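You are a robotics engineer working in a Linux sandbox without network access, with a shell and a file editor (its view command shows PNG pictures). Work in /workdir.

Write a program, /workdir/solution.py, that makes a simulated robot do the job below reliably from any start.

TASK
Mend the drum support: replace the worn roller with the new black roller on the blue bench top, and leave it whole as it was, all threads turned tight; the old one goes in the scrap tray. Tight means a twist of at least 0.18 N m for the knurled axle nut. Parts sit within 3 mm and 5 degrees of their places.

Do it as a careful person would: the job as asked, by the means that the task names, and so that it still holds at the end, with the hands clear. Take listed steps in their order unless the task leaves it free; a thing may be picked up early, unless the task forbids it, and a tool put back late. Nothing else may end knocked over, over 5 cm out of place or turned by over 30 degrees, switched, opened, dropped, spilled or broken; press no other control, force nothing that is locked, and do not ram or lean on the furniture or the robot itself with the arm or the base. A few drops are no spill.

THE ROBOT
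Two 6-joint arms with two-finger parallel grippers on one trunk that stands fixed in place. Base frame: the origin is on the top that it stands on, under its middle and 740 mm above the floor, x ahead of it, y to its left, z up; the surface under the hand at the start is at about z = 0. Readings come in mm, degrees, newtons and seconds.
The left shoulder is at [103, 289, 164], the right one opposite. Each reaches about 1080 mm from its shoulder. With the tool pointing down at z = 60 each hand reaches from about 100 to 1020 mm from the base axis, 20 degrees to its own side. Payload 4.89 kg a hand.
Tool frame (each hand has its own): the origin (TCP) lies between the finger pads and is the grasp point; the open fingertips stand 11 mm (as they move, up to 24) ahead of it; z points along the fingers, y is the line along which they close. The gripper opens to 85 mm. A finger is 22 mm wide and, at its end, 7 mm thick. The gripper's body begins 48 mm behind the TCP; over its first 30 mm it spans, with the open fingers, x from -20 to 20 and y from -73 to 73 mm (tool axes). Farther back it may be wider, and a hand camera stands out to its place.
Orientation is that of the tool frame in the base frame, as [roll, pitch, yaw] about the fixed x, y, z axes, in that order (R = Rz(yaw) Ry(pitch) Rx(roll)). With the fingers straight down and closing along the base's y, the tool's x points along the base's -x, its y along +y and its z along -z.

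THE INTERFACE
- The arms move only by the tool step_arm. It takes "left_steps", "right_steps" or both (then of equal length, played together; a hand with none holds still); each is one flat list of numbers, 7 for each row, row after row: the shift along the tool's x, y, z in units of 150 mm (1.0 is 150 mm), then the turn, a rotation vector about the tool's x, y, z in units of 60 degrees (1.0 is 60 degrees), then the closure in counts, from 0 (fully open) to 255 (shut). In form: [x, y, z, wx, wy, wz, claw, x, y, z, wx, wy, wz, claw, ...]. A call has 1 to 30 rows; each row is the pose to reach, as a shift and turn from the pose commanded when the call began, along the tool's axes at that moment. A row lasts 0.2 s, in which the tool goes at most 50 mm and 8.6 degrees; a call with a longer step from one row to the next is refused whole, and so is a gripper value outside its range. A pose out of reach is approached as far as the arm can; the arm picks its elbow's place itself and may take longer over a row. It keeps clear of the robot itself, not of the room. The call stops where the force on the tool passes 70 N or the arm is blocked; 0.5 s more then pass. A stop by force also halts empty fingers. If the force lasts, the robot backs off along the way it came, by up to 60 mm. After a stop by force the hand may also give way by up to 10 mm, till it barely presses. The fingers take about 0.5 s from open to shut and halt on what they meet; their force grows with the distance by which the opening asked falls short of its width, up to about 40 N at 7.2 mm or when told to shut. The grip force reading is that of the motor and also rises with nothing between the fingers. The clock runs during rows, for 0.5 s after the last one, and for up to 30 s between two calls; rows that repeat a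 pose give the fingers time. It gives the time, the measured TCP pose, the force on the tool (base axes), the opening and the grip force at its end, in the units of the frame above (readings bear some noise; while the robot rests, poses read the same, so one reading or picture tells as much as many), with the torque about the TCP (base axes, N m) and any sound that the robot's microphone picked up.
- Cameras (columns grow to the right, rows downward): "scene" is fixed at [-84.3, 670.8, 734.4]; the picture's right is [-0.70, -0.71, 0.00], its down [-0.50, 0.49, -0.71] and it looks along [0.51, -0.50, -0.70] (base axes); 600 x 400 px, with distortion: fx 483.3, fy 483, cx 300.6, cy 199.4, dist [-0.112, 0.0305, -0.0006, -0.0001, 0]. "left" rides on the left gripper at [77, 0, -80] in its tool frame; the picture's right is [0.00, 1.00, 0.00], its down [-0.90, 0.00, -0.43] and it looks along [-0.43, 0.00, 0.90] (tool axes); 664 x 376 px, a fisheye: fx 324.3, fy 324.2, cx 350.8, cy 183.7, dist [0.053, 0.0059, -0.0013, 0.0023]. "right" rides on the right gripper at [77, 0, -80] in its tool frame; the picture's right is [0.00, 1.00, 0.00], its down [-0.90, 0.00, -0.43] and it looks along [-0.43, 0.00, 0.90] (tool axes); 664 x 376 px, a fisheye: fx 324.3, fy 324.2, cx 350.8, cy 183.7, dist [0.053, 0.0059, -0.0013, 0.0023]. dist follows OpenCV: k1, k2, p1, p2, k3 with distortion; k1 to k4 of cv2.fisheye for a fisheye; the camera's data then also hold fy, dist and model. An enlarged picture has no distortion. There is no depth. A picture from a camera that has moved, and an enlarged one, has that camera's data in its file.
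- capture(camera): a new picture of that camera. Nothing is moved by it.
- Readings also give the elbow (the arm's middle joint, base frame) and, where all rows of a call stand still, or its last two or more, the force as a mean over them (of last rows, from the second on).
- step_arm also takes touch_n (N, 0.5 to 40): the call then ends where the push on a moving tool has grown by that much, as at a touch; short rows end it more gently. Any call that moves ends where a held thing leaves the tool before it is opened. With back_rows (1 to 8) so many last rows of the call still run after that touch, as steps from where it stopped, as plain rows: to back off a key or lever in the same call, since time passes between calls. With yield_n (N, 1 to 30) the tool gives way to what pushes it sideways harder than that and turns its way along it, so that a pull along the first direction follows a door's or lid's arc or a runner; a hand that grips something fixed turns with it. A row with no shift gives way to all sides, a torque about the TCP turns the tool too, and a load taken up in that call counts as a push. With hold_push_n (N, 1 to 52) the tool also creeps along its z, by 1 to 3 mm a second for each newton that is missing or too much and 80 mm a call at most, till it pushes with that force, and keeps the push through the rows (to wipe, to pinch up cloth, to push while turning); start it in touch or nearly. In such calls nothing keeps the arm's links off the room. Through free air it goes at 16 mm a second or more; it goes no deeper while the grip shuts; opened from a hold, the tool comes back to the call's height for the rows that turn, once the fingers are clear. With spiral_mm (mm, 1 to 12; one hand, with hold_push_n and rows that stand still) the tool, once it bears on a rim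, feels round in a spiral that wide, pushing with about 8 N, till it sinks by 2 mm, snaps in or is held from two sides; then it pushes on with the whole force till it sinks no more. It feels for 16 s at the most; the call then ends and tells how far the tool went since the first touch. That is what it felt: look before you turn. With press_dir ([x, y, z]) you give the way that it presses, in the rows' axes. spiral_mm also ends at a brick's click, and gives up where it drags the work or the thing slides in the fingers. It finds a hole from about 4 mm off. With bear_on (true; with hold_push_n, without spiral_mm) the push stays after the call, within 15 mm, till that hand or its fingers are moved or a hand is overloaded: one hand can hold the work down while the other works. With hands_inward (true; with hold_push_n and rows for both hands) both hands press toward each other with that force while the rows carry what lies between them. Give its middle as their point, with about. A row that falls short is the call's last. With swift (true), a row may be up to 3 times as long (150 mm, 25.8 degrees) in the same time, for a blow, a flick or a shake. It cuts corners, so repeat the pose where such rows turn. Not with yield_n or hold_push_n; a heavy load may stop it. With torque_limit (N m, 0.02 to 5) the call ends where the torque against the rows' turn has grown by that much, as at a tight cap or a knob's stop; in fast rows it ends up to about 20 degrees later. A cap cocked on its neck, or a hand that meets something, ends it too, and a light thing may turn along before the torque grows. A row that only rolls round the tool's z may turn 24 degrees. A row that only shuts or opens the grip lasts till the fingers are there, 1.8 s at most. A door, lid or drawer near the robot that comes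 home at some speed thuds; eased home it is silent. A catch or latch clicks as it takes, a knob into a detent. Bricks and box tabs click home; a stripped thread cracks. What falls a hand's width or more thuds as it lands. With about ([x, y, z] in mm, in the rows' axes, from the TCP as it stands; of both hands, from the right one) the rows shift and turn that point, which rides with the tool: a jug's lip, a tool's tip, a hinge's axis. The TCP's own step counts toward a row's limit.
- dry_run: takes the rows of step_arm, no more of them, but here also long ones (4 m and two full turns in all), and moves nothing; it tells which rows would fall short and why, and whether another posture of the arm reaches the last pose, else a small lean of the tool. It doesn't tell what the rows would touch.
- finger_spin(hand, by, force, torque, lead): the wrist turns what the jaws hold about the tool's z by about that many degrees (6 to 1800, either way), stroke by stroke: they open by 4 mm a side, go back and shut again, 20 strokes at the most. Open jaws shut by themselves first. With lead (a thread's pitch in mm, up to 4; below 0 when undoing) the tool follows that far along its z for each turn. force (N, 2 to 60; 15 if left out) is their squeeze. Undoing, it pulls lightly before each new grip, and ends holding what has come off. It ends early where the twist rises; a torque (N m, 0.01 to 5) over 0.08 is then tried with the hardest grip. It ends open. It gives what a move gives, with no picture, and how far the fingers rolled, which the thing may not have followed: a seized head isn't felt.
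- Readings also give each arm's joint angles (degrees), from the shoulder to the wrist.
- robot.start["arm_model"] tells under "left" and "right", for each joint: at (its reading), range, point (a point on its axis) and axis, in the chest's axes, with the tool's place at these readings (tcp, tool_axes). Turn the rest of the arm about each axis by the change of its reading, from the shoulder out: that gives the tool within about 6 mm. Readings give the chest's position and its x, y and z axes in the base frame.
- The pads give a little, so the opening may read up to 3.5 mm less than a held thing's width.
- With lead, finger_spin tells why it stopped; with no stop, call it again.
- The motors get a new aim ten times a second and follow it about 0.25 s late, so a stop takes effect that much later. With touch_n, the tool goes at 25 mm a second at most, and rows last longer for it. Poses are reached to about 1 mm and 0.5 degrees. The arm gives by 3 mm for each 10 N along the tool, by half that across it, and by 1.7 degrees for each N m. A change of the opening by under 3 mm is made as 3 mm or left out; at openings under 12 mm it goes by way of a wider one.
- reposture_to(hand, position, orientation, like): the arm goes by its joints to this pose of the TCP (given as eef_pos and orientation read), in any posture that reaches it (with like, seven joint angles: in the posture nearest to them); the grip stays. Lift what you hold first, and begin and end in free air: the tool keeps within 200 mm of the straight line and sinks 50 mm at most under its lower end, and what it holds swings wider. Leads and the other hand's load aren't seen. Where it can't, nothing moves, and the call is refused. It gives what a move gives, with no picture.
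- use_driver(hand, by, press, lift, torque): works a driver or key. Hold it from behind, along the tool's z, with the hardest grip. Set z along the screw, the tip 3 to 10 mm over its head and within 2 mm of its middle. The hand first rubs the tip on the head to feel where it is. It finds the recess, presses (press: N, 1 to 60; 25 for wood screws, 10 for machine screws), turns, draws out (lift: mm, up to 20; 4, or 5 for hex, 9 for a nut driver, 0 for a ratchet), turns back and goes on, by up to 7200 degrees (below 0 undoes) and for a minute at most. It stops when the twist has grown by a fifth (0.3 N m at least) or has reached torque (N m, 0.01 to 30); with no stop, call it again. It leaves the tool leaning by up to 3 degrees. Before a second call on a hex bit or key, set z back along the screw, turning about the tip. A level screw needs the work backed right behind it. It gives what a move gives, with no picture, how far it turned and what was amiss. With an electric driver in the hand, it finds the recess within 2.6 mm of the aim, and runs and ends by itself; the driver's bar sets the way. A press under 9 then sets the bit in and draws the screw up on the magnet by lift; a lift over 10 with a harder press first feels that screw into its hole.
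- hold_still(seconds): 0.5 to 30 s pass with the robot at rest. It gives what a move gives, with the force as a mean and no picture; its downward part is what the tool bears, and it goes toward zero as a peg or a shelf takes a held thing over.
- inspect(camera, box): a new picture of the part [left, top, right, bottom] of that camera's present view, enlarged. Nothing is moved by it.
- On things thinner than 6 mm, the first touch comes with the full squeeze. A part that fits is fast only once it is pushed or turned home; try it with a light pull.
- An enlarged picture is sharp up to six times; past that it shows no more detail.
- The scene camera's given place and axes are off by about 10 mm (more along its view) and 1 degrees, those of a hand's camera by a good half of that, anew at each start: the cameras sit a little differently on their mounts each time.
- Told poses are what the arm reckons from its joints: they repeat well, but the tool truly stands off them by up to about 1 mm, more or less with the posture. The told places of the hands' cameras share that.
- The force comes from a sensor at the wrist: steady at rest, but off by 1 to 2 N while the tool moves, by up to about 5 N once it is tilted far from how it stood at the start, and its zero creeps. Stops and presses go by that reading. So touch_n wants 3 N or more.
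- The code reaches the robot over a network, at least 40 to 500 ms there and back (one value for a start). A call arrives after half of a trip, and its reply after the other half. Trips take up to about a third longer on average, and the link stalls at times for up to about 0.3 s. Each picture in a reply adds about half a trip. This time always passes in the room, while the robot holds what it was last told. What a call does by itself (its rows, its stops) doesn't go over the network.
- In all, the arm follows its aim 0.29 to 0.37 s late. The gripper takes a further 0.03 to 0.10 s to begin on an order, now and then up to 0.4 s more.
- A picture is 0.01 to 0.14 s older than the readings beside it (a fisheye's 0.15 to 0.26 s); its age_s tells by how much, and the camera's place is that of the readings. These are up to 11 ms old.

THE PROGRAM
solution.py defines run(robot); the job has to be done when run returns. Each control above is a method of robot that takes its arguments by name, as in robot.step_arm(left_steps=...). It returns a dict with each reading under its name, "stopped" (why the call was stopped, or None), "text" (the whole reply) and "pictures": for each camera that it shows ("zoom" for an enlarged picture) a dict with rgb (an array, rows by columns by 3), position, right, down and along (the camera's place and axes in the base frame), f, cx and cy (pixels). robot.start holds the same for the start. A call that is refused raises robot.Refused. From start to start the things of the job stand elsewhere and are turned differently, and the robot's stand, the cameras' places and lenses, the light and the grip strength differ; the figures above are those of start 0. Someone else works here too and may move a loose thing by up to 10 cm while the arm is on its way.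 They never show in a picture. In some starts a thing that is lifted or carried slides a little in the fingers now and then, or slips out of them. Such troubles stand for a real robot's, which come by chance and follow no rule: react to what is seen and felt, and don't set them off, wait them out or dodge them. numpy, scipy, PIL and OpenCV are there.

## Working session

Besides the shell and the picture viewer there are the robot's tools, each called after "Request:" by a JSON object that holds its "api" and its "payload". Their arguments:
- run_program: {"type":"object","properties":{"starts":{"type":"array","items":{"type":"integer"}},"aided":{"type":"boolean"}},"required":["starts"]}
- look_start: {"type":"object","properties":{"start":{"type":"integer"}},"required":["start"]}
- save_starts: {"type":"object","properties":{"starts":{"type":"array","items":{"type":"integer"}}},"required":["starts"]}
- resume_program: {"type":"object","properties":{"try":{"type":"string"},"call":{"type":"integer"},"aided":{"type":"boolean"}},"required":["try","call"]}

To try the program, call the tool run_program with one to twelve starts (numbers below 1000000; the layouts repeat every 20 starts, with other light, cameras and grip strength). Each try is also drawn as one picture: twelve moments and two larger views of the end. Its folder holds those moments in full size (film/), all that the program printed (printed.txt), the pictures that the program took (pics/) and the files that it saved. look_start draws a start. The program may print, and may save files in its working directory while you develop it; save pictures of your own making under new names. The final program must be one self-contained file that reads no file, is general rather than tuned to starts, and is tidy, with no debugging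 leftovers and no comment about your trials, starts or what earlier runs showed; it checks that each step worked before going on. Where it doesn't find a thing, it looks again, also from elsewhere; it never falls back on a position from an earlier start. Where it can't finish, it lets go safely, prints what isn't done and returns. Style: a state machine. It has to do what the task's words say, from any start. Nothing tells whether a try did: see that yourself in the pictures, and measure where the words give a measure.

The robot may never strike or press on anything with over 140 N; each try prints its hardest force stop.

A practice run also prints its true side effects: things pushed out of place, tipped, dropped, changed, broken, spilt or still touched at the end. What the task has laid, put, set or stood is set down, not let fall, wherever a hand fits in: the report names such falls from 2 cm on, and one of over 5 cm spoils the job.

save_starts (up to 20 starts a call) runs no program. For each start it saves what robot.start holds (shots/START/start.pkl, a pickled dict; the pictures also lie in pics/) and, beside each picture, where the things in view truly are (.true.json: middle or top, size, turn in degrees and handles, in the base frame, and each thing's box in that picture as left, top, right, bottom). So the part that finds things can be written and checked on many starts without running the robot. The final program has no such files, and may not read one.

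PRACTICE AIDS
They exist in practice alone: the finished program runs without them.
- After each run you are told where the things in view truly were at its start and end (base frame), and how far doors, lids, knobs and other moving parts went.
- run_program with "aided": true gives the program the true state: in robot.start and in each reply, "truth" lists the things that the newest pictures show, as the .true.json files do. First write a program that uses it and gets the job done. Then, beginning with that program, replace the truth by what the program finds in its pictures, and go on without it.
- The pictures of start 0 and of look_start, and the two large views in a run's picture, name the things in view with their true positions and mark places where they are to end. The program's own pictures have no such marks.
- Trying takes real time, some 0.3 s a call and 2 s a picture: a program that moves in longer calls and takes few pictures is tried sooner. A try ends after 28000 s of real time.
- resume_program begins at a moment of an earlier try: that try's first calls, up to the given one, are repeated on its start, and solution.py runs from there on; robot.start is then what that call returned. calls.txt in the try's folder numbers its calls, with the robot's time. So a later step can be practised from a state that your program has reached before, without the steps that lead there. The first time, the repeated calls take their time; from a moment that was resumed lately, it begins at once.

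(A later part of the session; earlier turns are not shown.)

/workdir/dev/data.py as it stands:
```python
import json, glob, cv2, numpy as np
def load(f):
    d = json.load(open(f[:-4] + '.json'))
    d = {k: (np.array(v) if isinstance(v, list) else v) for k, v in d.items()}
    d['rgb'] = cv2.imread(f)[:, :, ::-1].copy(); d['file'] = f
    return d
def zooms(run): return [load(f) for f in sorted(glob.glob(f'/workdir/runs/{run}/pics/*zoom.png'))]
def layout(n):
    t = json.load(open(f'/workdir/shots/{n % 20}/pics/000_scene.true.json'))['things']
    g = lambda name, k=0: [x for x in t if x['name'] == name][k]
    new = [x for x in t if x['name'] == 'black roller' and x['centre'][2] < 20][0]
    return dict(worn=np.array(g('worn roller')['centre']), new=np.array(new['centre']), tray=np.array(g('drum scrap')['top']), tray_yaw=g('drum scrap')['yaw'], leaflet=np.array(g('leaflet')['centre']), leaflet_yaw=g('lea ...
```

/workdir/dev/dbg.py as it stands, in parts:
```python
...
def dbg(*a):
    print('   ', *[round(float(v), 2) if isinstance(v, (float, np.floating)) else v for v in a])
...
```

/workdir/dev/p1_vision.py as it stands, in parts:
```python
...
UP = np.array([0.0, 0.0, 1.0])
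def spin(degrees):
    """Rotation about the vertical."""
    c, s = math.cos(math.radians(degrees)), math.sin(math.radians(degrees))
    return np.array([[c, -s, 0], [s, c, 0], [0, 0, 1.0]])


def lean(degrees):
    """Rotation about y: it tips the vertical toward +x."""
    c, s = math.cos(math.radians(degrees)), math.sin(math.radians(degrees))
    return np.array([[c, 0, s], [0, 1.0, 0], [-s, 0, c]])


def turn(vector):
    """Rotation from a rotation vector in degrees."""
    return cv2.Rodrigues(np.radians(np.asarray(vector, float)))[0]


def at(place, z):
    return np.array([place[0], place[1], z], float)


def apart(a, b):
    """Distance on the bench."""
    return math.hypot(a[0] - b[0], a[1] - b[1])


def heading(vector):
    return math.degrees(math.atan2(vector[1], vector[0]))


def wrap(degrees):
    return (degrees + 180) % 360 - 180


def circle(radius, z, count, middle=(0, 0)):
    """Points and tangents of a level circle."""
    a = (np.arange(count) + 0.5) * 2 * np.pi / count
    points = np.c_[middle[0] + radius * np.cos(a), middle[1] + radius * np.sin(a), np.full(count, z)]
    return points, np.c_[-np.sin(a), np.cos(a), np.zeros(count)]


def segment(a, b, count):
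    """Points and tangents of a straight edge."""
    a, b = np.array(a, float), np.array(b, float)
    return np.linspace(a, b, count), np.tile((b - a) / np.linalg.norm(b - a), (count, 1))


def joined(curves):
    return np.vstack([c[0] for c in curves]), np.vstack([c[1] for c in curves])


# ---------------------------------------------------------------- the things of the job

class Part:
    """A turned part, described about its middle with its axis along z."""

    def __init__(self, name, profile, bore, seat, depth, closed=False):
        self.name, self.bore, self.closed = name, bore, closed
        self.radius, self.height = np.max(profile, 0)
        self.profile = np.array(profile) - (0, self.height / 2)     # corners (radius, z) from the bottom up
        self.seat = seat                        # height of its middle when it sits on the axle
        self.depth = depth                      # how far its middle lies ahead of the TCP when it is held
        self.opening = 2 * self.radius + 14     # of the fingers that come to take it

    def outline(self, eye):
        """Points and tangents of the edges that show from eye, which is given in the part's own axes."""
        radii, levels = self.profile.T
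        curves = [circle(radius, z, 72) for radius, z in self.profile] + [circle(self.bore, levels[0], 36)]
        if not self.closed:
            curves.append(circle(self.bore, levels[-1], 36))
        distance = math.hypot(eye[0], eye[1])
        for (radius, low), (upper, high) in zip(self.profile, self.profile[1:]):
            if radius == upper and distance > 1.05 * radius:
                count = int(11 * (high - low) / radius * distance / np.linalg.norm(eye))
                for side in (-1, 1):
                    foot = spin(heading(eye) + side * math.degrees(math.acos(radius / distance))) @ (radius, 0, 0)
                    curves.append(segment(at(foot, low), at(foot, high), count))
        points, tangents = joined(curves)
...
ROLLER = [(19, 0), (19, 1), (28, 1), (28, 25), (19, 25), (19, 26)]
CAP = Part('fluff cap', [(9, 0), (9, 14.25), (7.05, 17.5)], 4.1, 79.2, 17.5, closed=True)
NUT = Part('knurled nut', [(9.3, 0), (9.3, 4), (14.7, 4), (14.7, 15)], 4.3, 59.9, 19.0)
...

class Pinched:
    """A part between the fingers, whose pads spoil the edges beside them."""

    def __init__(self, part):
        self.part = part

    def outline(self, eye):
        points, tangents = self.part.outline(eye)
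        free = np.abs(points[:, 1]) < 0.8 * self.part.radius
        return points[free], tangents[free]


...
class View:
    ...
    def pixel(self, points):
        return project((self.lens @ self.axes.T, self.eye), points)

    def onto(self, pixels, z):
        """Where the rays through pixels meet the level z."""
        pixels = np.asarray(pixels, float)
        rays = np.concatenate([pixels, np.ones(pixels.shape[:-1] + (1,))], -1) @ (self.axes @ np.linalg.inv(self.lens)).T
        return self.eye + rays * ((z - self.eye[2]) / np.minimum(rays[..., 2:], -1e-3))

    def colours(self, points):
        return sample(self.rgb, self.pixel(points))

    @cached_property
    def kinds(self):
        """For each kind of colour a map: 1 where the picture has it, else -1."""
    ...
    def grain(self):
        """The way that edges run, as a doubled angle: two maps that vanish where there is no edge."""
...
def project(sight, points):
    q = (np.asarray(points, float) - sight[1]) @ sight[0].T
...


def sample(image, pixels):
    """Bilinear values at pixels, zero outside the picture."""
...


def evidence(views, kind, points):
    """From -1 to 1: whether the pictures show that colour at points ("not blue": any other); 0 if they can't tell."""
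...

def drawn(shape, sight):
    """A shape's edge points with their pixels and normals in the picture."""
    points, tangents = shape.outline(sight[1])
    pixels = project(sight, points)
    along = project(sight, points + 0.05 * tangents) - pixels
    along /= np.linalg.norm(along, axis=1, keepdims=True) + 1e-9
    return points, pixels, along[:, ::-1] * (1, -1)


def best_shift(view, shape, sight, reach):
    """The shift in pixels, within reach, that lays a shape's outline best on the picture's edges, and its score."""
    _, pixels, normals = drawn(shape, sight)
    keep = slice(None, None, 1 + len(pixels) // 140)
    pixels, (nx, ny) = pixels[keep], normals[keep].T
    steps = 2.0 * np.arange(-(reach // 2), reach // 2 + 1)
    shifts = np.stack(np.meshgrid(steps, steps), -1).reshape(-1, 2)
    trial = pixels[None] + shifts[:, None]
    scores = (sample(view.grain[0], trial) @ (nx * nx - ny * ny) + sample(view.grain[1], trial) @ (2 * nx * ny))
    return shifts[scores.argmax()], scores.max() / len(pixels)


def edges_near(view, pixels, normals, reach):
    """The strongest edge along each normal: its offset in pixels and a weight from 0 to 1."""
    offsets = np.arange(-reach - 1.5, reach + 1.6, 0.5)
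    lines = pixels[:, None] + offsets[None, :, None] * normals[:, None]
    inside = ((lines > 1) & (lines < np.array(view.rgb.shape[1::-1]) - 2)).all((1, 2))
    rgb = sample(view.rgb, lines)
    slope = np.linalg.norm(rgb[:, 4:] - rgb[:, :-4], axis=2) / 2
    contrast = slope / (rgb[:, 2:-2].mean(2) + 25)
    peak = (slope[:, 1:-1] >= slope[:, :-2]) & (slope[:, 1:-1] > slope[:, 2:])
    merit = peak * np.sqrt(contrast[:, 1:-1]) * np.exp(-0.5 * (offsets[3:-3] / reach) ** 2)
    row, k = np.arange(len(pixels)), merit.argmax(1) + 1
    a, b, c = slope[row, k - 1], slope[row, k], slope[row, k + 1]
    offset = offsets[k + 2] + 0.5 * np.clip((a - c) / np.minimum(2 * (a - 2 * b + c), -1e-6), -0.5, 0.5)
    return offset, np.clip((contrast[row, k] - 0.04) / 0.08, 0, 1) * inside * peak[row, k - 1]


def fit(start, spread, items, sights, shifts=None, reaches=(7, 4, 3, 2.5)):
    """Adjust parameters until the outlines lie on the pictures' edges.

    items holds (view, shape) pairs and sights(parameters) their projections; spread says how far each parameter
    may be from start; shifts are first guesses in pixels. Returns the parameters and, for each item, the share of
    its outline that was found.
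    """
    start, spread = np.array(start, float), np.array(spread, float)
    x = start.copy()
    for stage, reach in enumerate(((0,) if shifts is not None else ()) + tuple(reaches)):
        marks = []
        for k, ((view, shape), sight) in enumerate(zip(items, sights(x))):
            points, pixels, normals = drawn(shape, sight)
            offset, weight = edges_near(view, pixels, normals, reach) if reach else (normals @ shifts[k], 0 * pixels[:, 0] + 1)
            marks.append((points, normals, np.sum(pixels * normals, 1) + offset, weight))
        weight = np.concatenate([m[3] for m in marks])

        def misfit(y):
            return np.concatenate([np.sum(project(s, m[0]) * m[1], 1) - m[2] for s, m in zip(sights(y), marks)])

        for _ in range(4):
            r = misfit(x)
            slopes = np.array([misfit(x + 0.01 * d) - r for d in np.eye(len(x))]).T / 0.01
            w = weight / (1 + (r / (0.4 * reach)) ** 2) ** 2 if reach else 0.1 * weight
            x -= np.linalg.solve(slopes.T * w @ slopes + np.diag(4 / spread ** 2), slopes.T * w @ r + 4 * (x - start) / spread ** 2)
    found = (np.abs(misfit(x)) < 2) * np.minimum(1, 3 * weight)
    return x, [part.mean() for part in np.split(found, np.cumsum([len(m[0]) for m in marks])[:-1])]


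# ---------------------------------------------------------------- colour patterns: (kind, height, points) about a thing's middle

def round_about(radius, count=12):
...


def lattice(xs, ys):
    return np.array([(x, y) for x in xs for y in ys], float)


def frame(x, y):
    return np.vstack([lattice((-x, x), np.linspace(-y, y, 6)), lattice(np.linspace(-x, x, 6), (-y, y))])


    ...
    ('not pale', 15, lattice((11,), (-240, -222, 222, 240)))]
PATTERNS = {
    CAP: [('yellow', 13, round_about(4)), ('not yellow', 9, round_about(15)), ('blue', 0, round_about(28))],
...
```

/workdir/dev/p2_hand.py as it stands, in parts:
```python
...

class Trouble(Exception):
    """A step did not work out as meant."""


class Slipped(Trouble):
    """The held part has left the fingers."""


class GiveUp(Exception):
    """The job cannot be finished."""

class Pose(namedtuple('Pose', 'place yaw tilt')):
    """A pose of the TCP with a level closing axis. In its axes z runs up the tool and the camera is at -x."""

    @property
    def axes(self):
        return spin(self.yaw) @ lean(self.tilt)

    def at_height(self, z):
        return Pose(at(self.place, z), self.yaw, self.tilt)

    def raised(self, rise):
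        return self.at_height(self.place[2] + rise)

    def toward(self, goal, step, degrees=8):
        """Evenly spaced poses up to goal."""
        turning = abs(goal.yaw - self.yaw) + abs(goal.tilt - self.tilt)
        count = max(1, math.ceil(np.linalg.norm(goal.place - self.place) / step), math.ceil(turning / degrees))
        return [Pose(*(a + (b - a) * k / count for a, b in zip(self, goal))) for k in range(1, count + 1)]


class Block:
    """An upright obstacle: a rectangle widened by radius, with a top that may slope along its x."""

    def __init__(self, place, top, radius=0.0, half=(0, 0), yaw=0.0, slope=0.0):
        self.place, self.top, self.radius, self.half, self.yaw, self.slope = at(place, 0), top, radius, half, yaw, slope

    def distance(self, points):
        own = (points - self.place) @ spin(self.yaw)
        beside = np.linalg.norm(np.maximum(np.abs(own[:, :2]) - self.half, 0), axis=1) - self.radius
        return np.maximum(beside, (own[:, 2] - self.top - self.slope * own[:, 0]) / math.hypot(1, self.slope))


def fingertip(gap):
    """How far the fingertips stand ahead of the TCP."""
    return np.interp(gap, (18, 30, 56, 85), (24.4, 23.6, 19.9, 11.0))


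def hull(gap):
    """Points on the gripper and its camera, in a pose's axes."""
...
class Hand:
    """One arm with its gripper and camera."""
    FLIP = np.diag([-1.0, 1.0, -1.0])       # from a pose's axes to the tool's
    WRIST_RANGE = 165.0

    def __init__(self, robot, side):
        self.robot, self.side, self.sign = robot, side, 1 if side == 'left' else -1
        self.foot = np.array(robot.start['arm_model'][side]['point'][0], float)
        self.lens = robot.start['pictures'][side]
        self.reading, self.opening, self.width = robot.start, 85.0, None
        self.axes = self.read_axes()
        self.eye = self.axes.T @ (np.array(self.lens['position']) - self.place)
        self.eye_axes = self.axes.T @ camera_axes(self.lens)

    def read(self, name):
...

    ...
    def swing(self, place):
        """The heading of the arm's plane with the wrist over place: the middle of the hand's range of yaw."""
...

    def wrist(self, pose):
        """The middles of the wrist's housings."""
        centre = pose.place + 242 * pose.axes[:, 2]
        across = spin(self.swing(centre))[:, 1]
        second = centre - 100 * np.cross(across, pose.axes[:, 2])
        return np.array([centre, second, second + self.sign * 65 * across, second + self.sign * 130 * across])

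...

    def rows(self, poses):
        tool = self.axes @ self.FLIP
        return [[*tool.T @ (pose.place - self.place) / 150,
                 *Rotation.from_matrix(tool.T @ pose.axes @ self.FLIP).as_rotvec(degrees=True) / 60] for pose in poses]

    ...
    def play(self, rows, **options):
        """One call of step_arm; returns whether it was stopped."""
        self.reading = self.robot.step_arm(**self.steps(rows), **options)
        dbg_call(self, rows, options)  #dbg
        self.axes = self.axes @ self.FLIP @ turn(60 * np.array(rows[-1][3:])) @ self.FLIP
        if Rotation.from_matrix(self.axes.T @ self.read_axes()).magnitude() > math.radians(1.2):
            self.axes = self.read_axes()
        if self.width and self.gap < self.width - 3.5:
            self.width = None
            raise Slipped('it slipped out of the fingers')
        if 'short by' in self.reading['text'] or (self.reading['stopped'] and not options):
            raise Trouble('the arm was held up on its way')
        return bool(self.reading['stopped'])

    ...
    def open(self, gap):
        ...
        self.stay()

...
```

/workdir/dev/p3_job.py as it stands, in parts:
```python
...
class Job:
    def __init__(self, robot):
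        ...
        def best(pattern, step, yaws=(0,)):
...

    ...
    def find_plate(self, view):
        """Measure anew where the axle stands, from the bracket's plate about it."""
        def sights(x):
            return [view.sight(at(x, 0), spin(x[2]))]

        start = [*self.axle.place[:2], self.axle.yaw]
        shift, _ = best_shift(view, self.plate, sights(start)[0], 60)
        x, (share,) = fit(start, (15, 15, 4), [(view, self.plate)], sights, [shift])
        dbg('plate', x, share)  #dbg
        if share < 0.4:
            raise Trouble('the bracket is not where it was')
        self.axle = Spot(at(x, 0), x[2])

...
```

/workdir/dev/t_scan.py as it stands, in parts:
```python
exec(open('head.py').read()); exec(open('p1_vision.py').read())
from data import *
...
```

View /workdir/tmp/m.png

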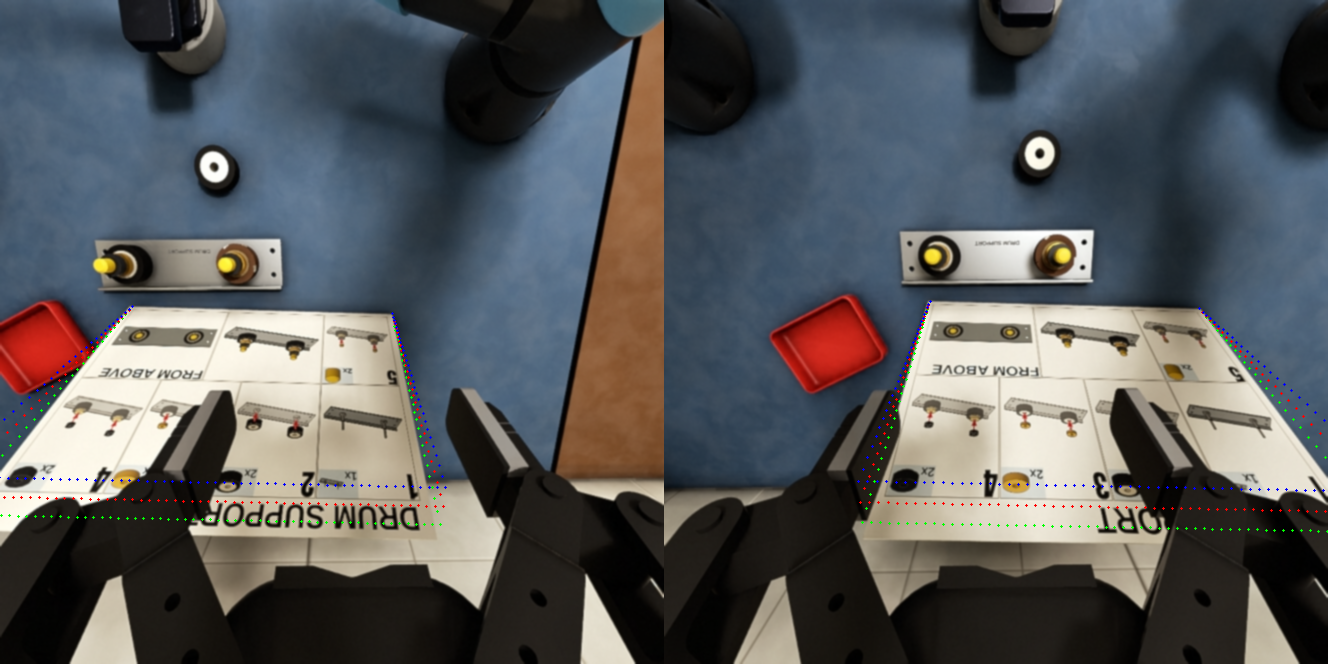

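```bash
cd /workdir/dev; mkdir -p old; cp p1_vision.py p2_hand.py p3_job.py dbg.py off.py old/
python - <<'EOF'
import re
v=open('p1_vision.py').read(); h=open('p2_hand.py').read()

# Pose moves to the geometry section
a=h.index('class Pose('); b=h.index('class Block:')
h=h[:a]+h[b:]
pose='''class Pose(namedtuple('Pose', 'place yaw tilt')):
    """A place with axes whose y is level. Their z runs up a part or the tool; the hand's camera is at -x."""

    @property
    def axes(self):
        return spin(self.yaw) @ lean(self.tilt)

    def slant(self, yaw):
        """How far it leans toward that heading; what lies across the heading counts as leaning fully."""
        x, y, z = spin(yaw).T @ self.axes[:, 2]
        return self.tilt if abs(y) > 0.7 else math.degrees(math.atan2(x, z))

    def shifted(self, shift):
        return Pose(self.place + shift, self.yaw, self.tilt)

    def raised(self, rise):
        return self.shifted(rise * UP)

    def at_height(self, z):
        return self.raised(z - self.place[2])

    def toward(self, goal, step, degrees=8):
        """Evenly spaced poses up to goal."""
        turning = abs(goal.yaw - self.yaw) + abs(goal.tilt - self.tilt)
        count = max(1, math.ceil(np.linalg.norm(goal.place - self.place) / step), math.ceil(turning / degrees))
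        return [Pose(*(a + (b - a) * k / count for a, b in zip(self, goal))) for k in range(1, count + 1)]


'''
v=v.replace("# ---------------------------------------------------------------- the things of the job", pose+"# ---------------------------------------------------------------- the things of the job")
v=v.replace('''def joined(curves):''','''def lattice(xs, ys):
    return np.array([(x, y) for x in xs for y in ys], float)


def joined(curves):''')
v=v.replace('''def lattice(xs, ys):
    return np.array([(x, y) for x in xs for y in ys], float)


def frame(''','def frame(')

v=v.replace('''    def __init__(self, name, profile, bore, seat, depth, closed=False):
        self.name, self.bore, self.closed = name, bore, closed
''','''    def __init__(self, name, colour, profile, bore, seat, depth, closed=False):
        self.name, self.colour, self.bore, self.closed = name, colour, bore, closed
''')
v=v.replace('''        self.opening = 2 * self.radius + 14     # of the fingers that come to take it
''','''        self.opening = 2 * self.radius + 14     # of the fingers that come to take it
        self.symmetric = np.array_equal(self.profile, self.profile[::-1] * (1, -1))

    def lowest(self, tilt):
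        """How far it reaches below its middle when it leans by tilt."""
        x, _, z = lean(tilt) @ UP
        return (self.profile @ (abs(x), -z)).max()

    def resting(self, place, floor=0.0, yaw=0, tilt=0):
        return Pose(at(place, floor + self.lowest(tilt)), yaw, tilt)

    def folded(self, tilt):
        """The least lean that looks the same as tilt."""
        return wrap(2 * tilt) / 2 if self.symmetric else wrap(tilt)
''')
a=v.index("CAP = Part("); b=v.index("class Pinched")
v=v[:a]+'''CAP = Part('fluff cap', 'yellow', [(9, 0), (9, 14.25), (7.05, 17.5)], 4.1, 79.2, 17.5, closed=True)
NUT = Part('knurled nut', 'grey', [(9.3, 0), (9.3, 4), (14.7, 4), (14.7, 15)], 4.3, 59.9, 19.0)
RING = Part('keeper ring', 'yellow', [(16, 0), (16, 9)], 4.3, 48.0, 20.5)
WORN = Part('worn roller', 'brown', ROLLER, 6.3, 29.0, 13.0)
NEW = Part('new roller', 'dark', ROLLER, 6.3, 29.0, 13.0)


'''+v[b:]

v=v.replace('''    def colours(self, points):
        return sample(self.rgb, self.pixel(points))
''','''    def patches(self, part):
        """The places on the bench where it shows a patch of about a part's colour and size."""
        mask = cv2.morphologyEx(np.uint8(self.kinds[part.colour] > 0), cv2.MORPH_OPEN, np.ones((3, 3)))
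        _, _, stats, pixels = cv2.connectedComponentsWithStats(mask)
        places = self.onto(pixels[1:], part.height / 2)
        depths = (places - self.eye) @ self.axes[:, 2]
        areas = stats[1:, cv2.CC_STAT_AREA] * (depths / self.lens[0, 0] / part.radius) ** 2
        return list(places[(areas > 0.6) & (areas < 9) & (depths < 700)])
''')

a=v.index("def best_shift("); b=v.index("def edges_near")
v=v[:a]+'''def agreement(view, pixels, normals):
    """For each row of pixels, how well the picture's edges run there as the normals say; 1 at best."""
    nx, ny = normals.T
    return (sample(view.grain[0], pixels) @ (nx * nx - ny * ny) + sample(view.grain[1], pixels) @ (2 * nx * ny)) / len(nx)


def best_shift(view, shape, sight, reach):
    """The shift in pixels, within reach, that lays a shape's outline best on the picture's edges."""
    _, pixels, normals = drawn(shape, sight, 140)
    shifts = lattice(*[np.arange(-reach, reach + 1, 2)] * 2)
    return shifts[agreement(view, pixels + shifts[:, None], normals).argmax()]


def best_place(views, part, pose, shifts):
    """The best of the places, shifted so from pose, at which to lay a part's outline on the pictures, and its score."""
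    scores = 0
    for view in views:
        sight = view.sight(pose.place, pose.axes)
        points, _, normals = drawn(part, sight, 90)
        scores = scores + agreement(view, project(sight, points + (shifts @ pose.axes)[:, None]), normals)
    return pose.shifted(shifts[scores.argmax()]), scores.max() / len(views)


'''+v[b:]
v=v.replace('''def drawn(shape, sight):
    """A shape's edge points with their pixels and normals in the picture."""
    points, tangents = shape.outline(sight[1])
''','''def drawn(shape, sight, most=1000):
    """A shape's edge points with their pixels and normals in the picture."""
    points, tangents = (each[::1 + len(each) // most] for each in shape.outline(sight[1]))
''')
v=v.replace('''# ---------------------------------------------------------------- colour patterns''','''def refine(views, shape, pose, spread, reach=0):
    """The pose near the given one that suits the pictures, and the share of the outline found in the best two.

    spread says how far it may shift along the pose's axes and turn about their x and y; reach, how many pixels off
    the outline may be at first.
    """
    def moved(x):
        return pose.place + pose.axes @ x[:3], pose.axes @ turn((*x[3:], 0))

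    def sights(x):
        return [view.sight(*moved(x)) for view in views]

    shifts = [best_shift(view, shape, view.sight(pose.place, pose.axes), reach) for view in views] if reach else None
    x, shares = fit(np.zeros(5), np.maximum(spread, 0.03), [(view, shape) for view in views], sights, shifts)
    place, axes = moved(x)
    return Pose(place, heading(axes[:, 2]), math.degrees(math.acos(min(axes[2, 2], 1)))), np.mean(sorted(shares)[-2:])


def locate(views, part, floors):
    """How a part rests, whichever way up, on one of the points in floors, and the share of its outline that shows."""
    inside = np.vstack([circle(part.radius * k, part.height * k, 8)[0] for k in (0.4, 0.8)])
    floors = floors[evidence(views, part.colour, floors[:, None] + inside).mean(1) > -0.5]
    if not len(floors):
        return None, 0
    middle = at(floors.mean(0), 0)
    attitudes = [(0, 0), (0, 180)] + [(yaw, 90) for yaw in range(0, 360, 15)]
    attitudes += itertools.product(range(0, 360, 45), (20, 55, 125, 160))
    guesses = [best_place(views, part, part.resting(middle, 0, yaw, tilt), floors - middle)
               for yaw, tilt in attitudes if tilt <= 90 or not part.symmetric]
    guesses[2:] = sorted(guesses[2:], key=lambda guess: -guess[1])[:8]
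    fits = [refine(views, part, pose, (6, 6, 6, 15, 15)) for pose, _ in guesses]
    dbg('fits', *['%.0f/%.0f %.2f>%.0f/%.0f z%.1f %.2f;' % (g.yaw, g.tilt, s, p.yaw, p.tilt, p.place[2] - part.lowest(p.tilt), q) for (g, s), (p, q) in zip(guesses, fits)])  #dbg
    return max(fits, key=lambda found: found[1])


# ---------------------------------------------------------------- colour patterns''')
v=v.replace("def fit(start, spread, items, sights, shifts=None, reaches=(7, 4, 3, 2.5)):","def fit(start, spread, items, sights, shifts=None, reaches=(10, 7, 4, 3, 2.5)):")
a=v.index("PATTERNS = {")
v=v[:a]+"NEW_PATTERN = [('pale', 26, round_about(12)), ('dark', 26, round_about(24)), ('blue', 13, round_about(44))]\n"
open('p1_vision.py','w').write(v)

h=h.replace('''class Slipped(Trouble):
    """The held part has left the fingers."""


''','')
h=h.replace("raise Slipped(","raise Trouble(")
a=h.index("    def distance(self, points):"); b=h.index("def fingertip")
h=h[:a]+'''    def beside(self, points):
        own = (points - self.place) @ spin(self.yaw)
        return np.linalg.norm(np.maximum(np.abs(own[:, :2]) - self.half, 0), axis=1) - self.radius

    def distance(self, points):
        own = (points - self.place) @ spin(self.yaw)
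        above = (own[:, 2] - self.top - self.slope * own[:, 0]) / math.hypot(1, self.slope)
        return np.maximum(self.beside(points), above)


'''+h[b:]
a=h.index("    def wrist(self, pose):"); b=h.index("    def rows(self")
h=h[:a]+'''    def arm(self, pose):
        """Points along the wrist's housings and the forearm, from the middle of the wrist to the elbow."""
        centre = pose.place + 242 * pose.axes[:, 2]
        across = self.sign * spin(self.swing(centre))[:, 1]
        second = centre - 100 * self.sign * unit(np.cross(across, pose.axes[:, 2]))
        first = second + 128 * across
        shoulder = at(self.foot, self.SHOULDER)
        span, along = np.linalg.norm(first - shoulder), unit(first - shoulder)
        ahead = (self.UPPER_ARM ** 2 - self.FOREARM ** 2 + span ** 2) / (2 * span)
        rise = math.sqrt(max(0, self.UPPER_ARM ** 2 - ahead ** 2))
        elbow = shoulder + ahead * along + rise * self.sign * np.cross(along, across)
        return np.vstack([centre, np.linspace(second, first + 30 * across, 5), np.linspace(first, elbow, 10)])

    def clearance(self, poses, gap, blocks):
        """The least distance from the hand and arm, at these poses, to those blocks that the hand comes down to."""
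        own = hull(gap)
        if self.width:
            own = np.vstack([own, circle(self.width / 2, -29, 12)[0]])
        points = np.vstack([pose.place + own @ pose.axes.T for pose in poses])
        arm = np.vstack([self.arm(pose) for pose in poses])
        return min([999] + [min(block.distance(points).min(), block.distance(arm).min() - 45) for block in blocks
                            if block.top > min(points[:, 2].min() - 1, HOVER / 2)])

'''+h[b:]
h=h.replace("    WRIST_RANGE = 165.0\n","    WRIST_RANGE = 165.0\n    SHOULDER, UPPER_ARM, FOREARM = 164.0, 425.0, 392.0\n")
h=h.replace('''

class Trouble(Exception):''','''
HOVER = 140.0           # height of the TCP for looking and carrying


class Trouble(Exception):''').replace('needs\n\nHOVER','needs\n\nHOVER')
open('p2_hand.py','w').write(h)
v=open('p1_vision.py').read()
v=v.replace('''def apart(a, b):''','''def unit(vector):
    return vector / np.linalg.norm(vector)


def apart(a, b):''').replace("np.tile((b - a) / np.linalg.norm(b - a), (count, 1))","np.tile(unit(b - a), (count, 1))")
open('p1_vision.py','w').write(v)
EOF
sed -n 1,16p p2_hand.py
```

```text
# ---------------------------------------------------------------- the hand and the room that it needs
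HOVER = 140.0           # height of the TCP for looking and carrying


class Trouble(Exception):
    """A step did not work out as meant."""


class GiveUp(Exception):
    """The job cannot be finished."""


class Block:
    """An upright obstacle: a rectangle widened by radius, with a top that may slope along its x."""
```

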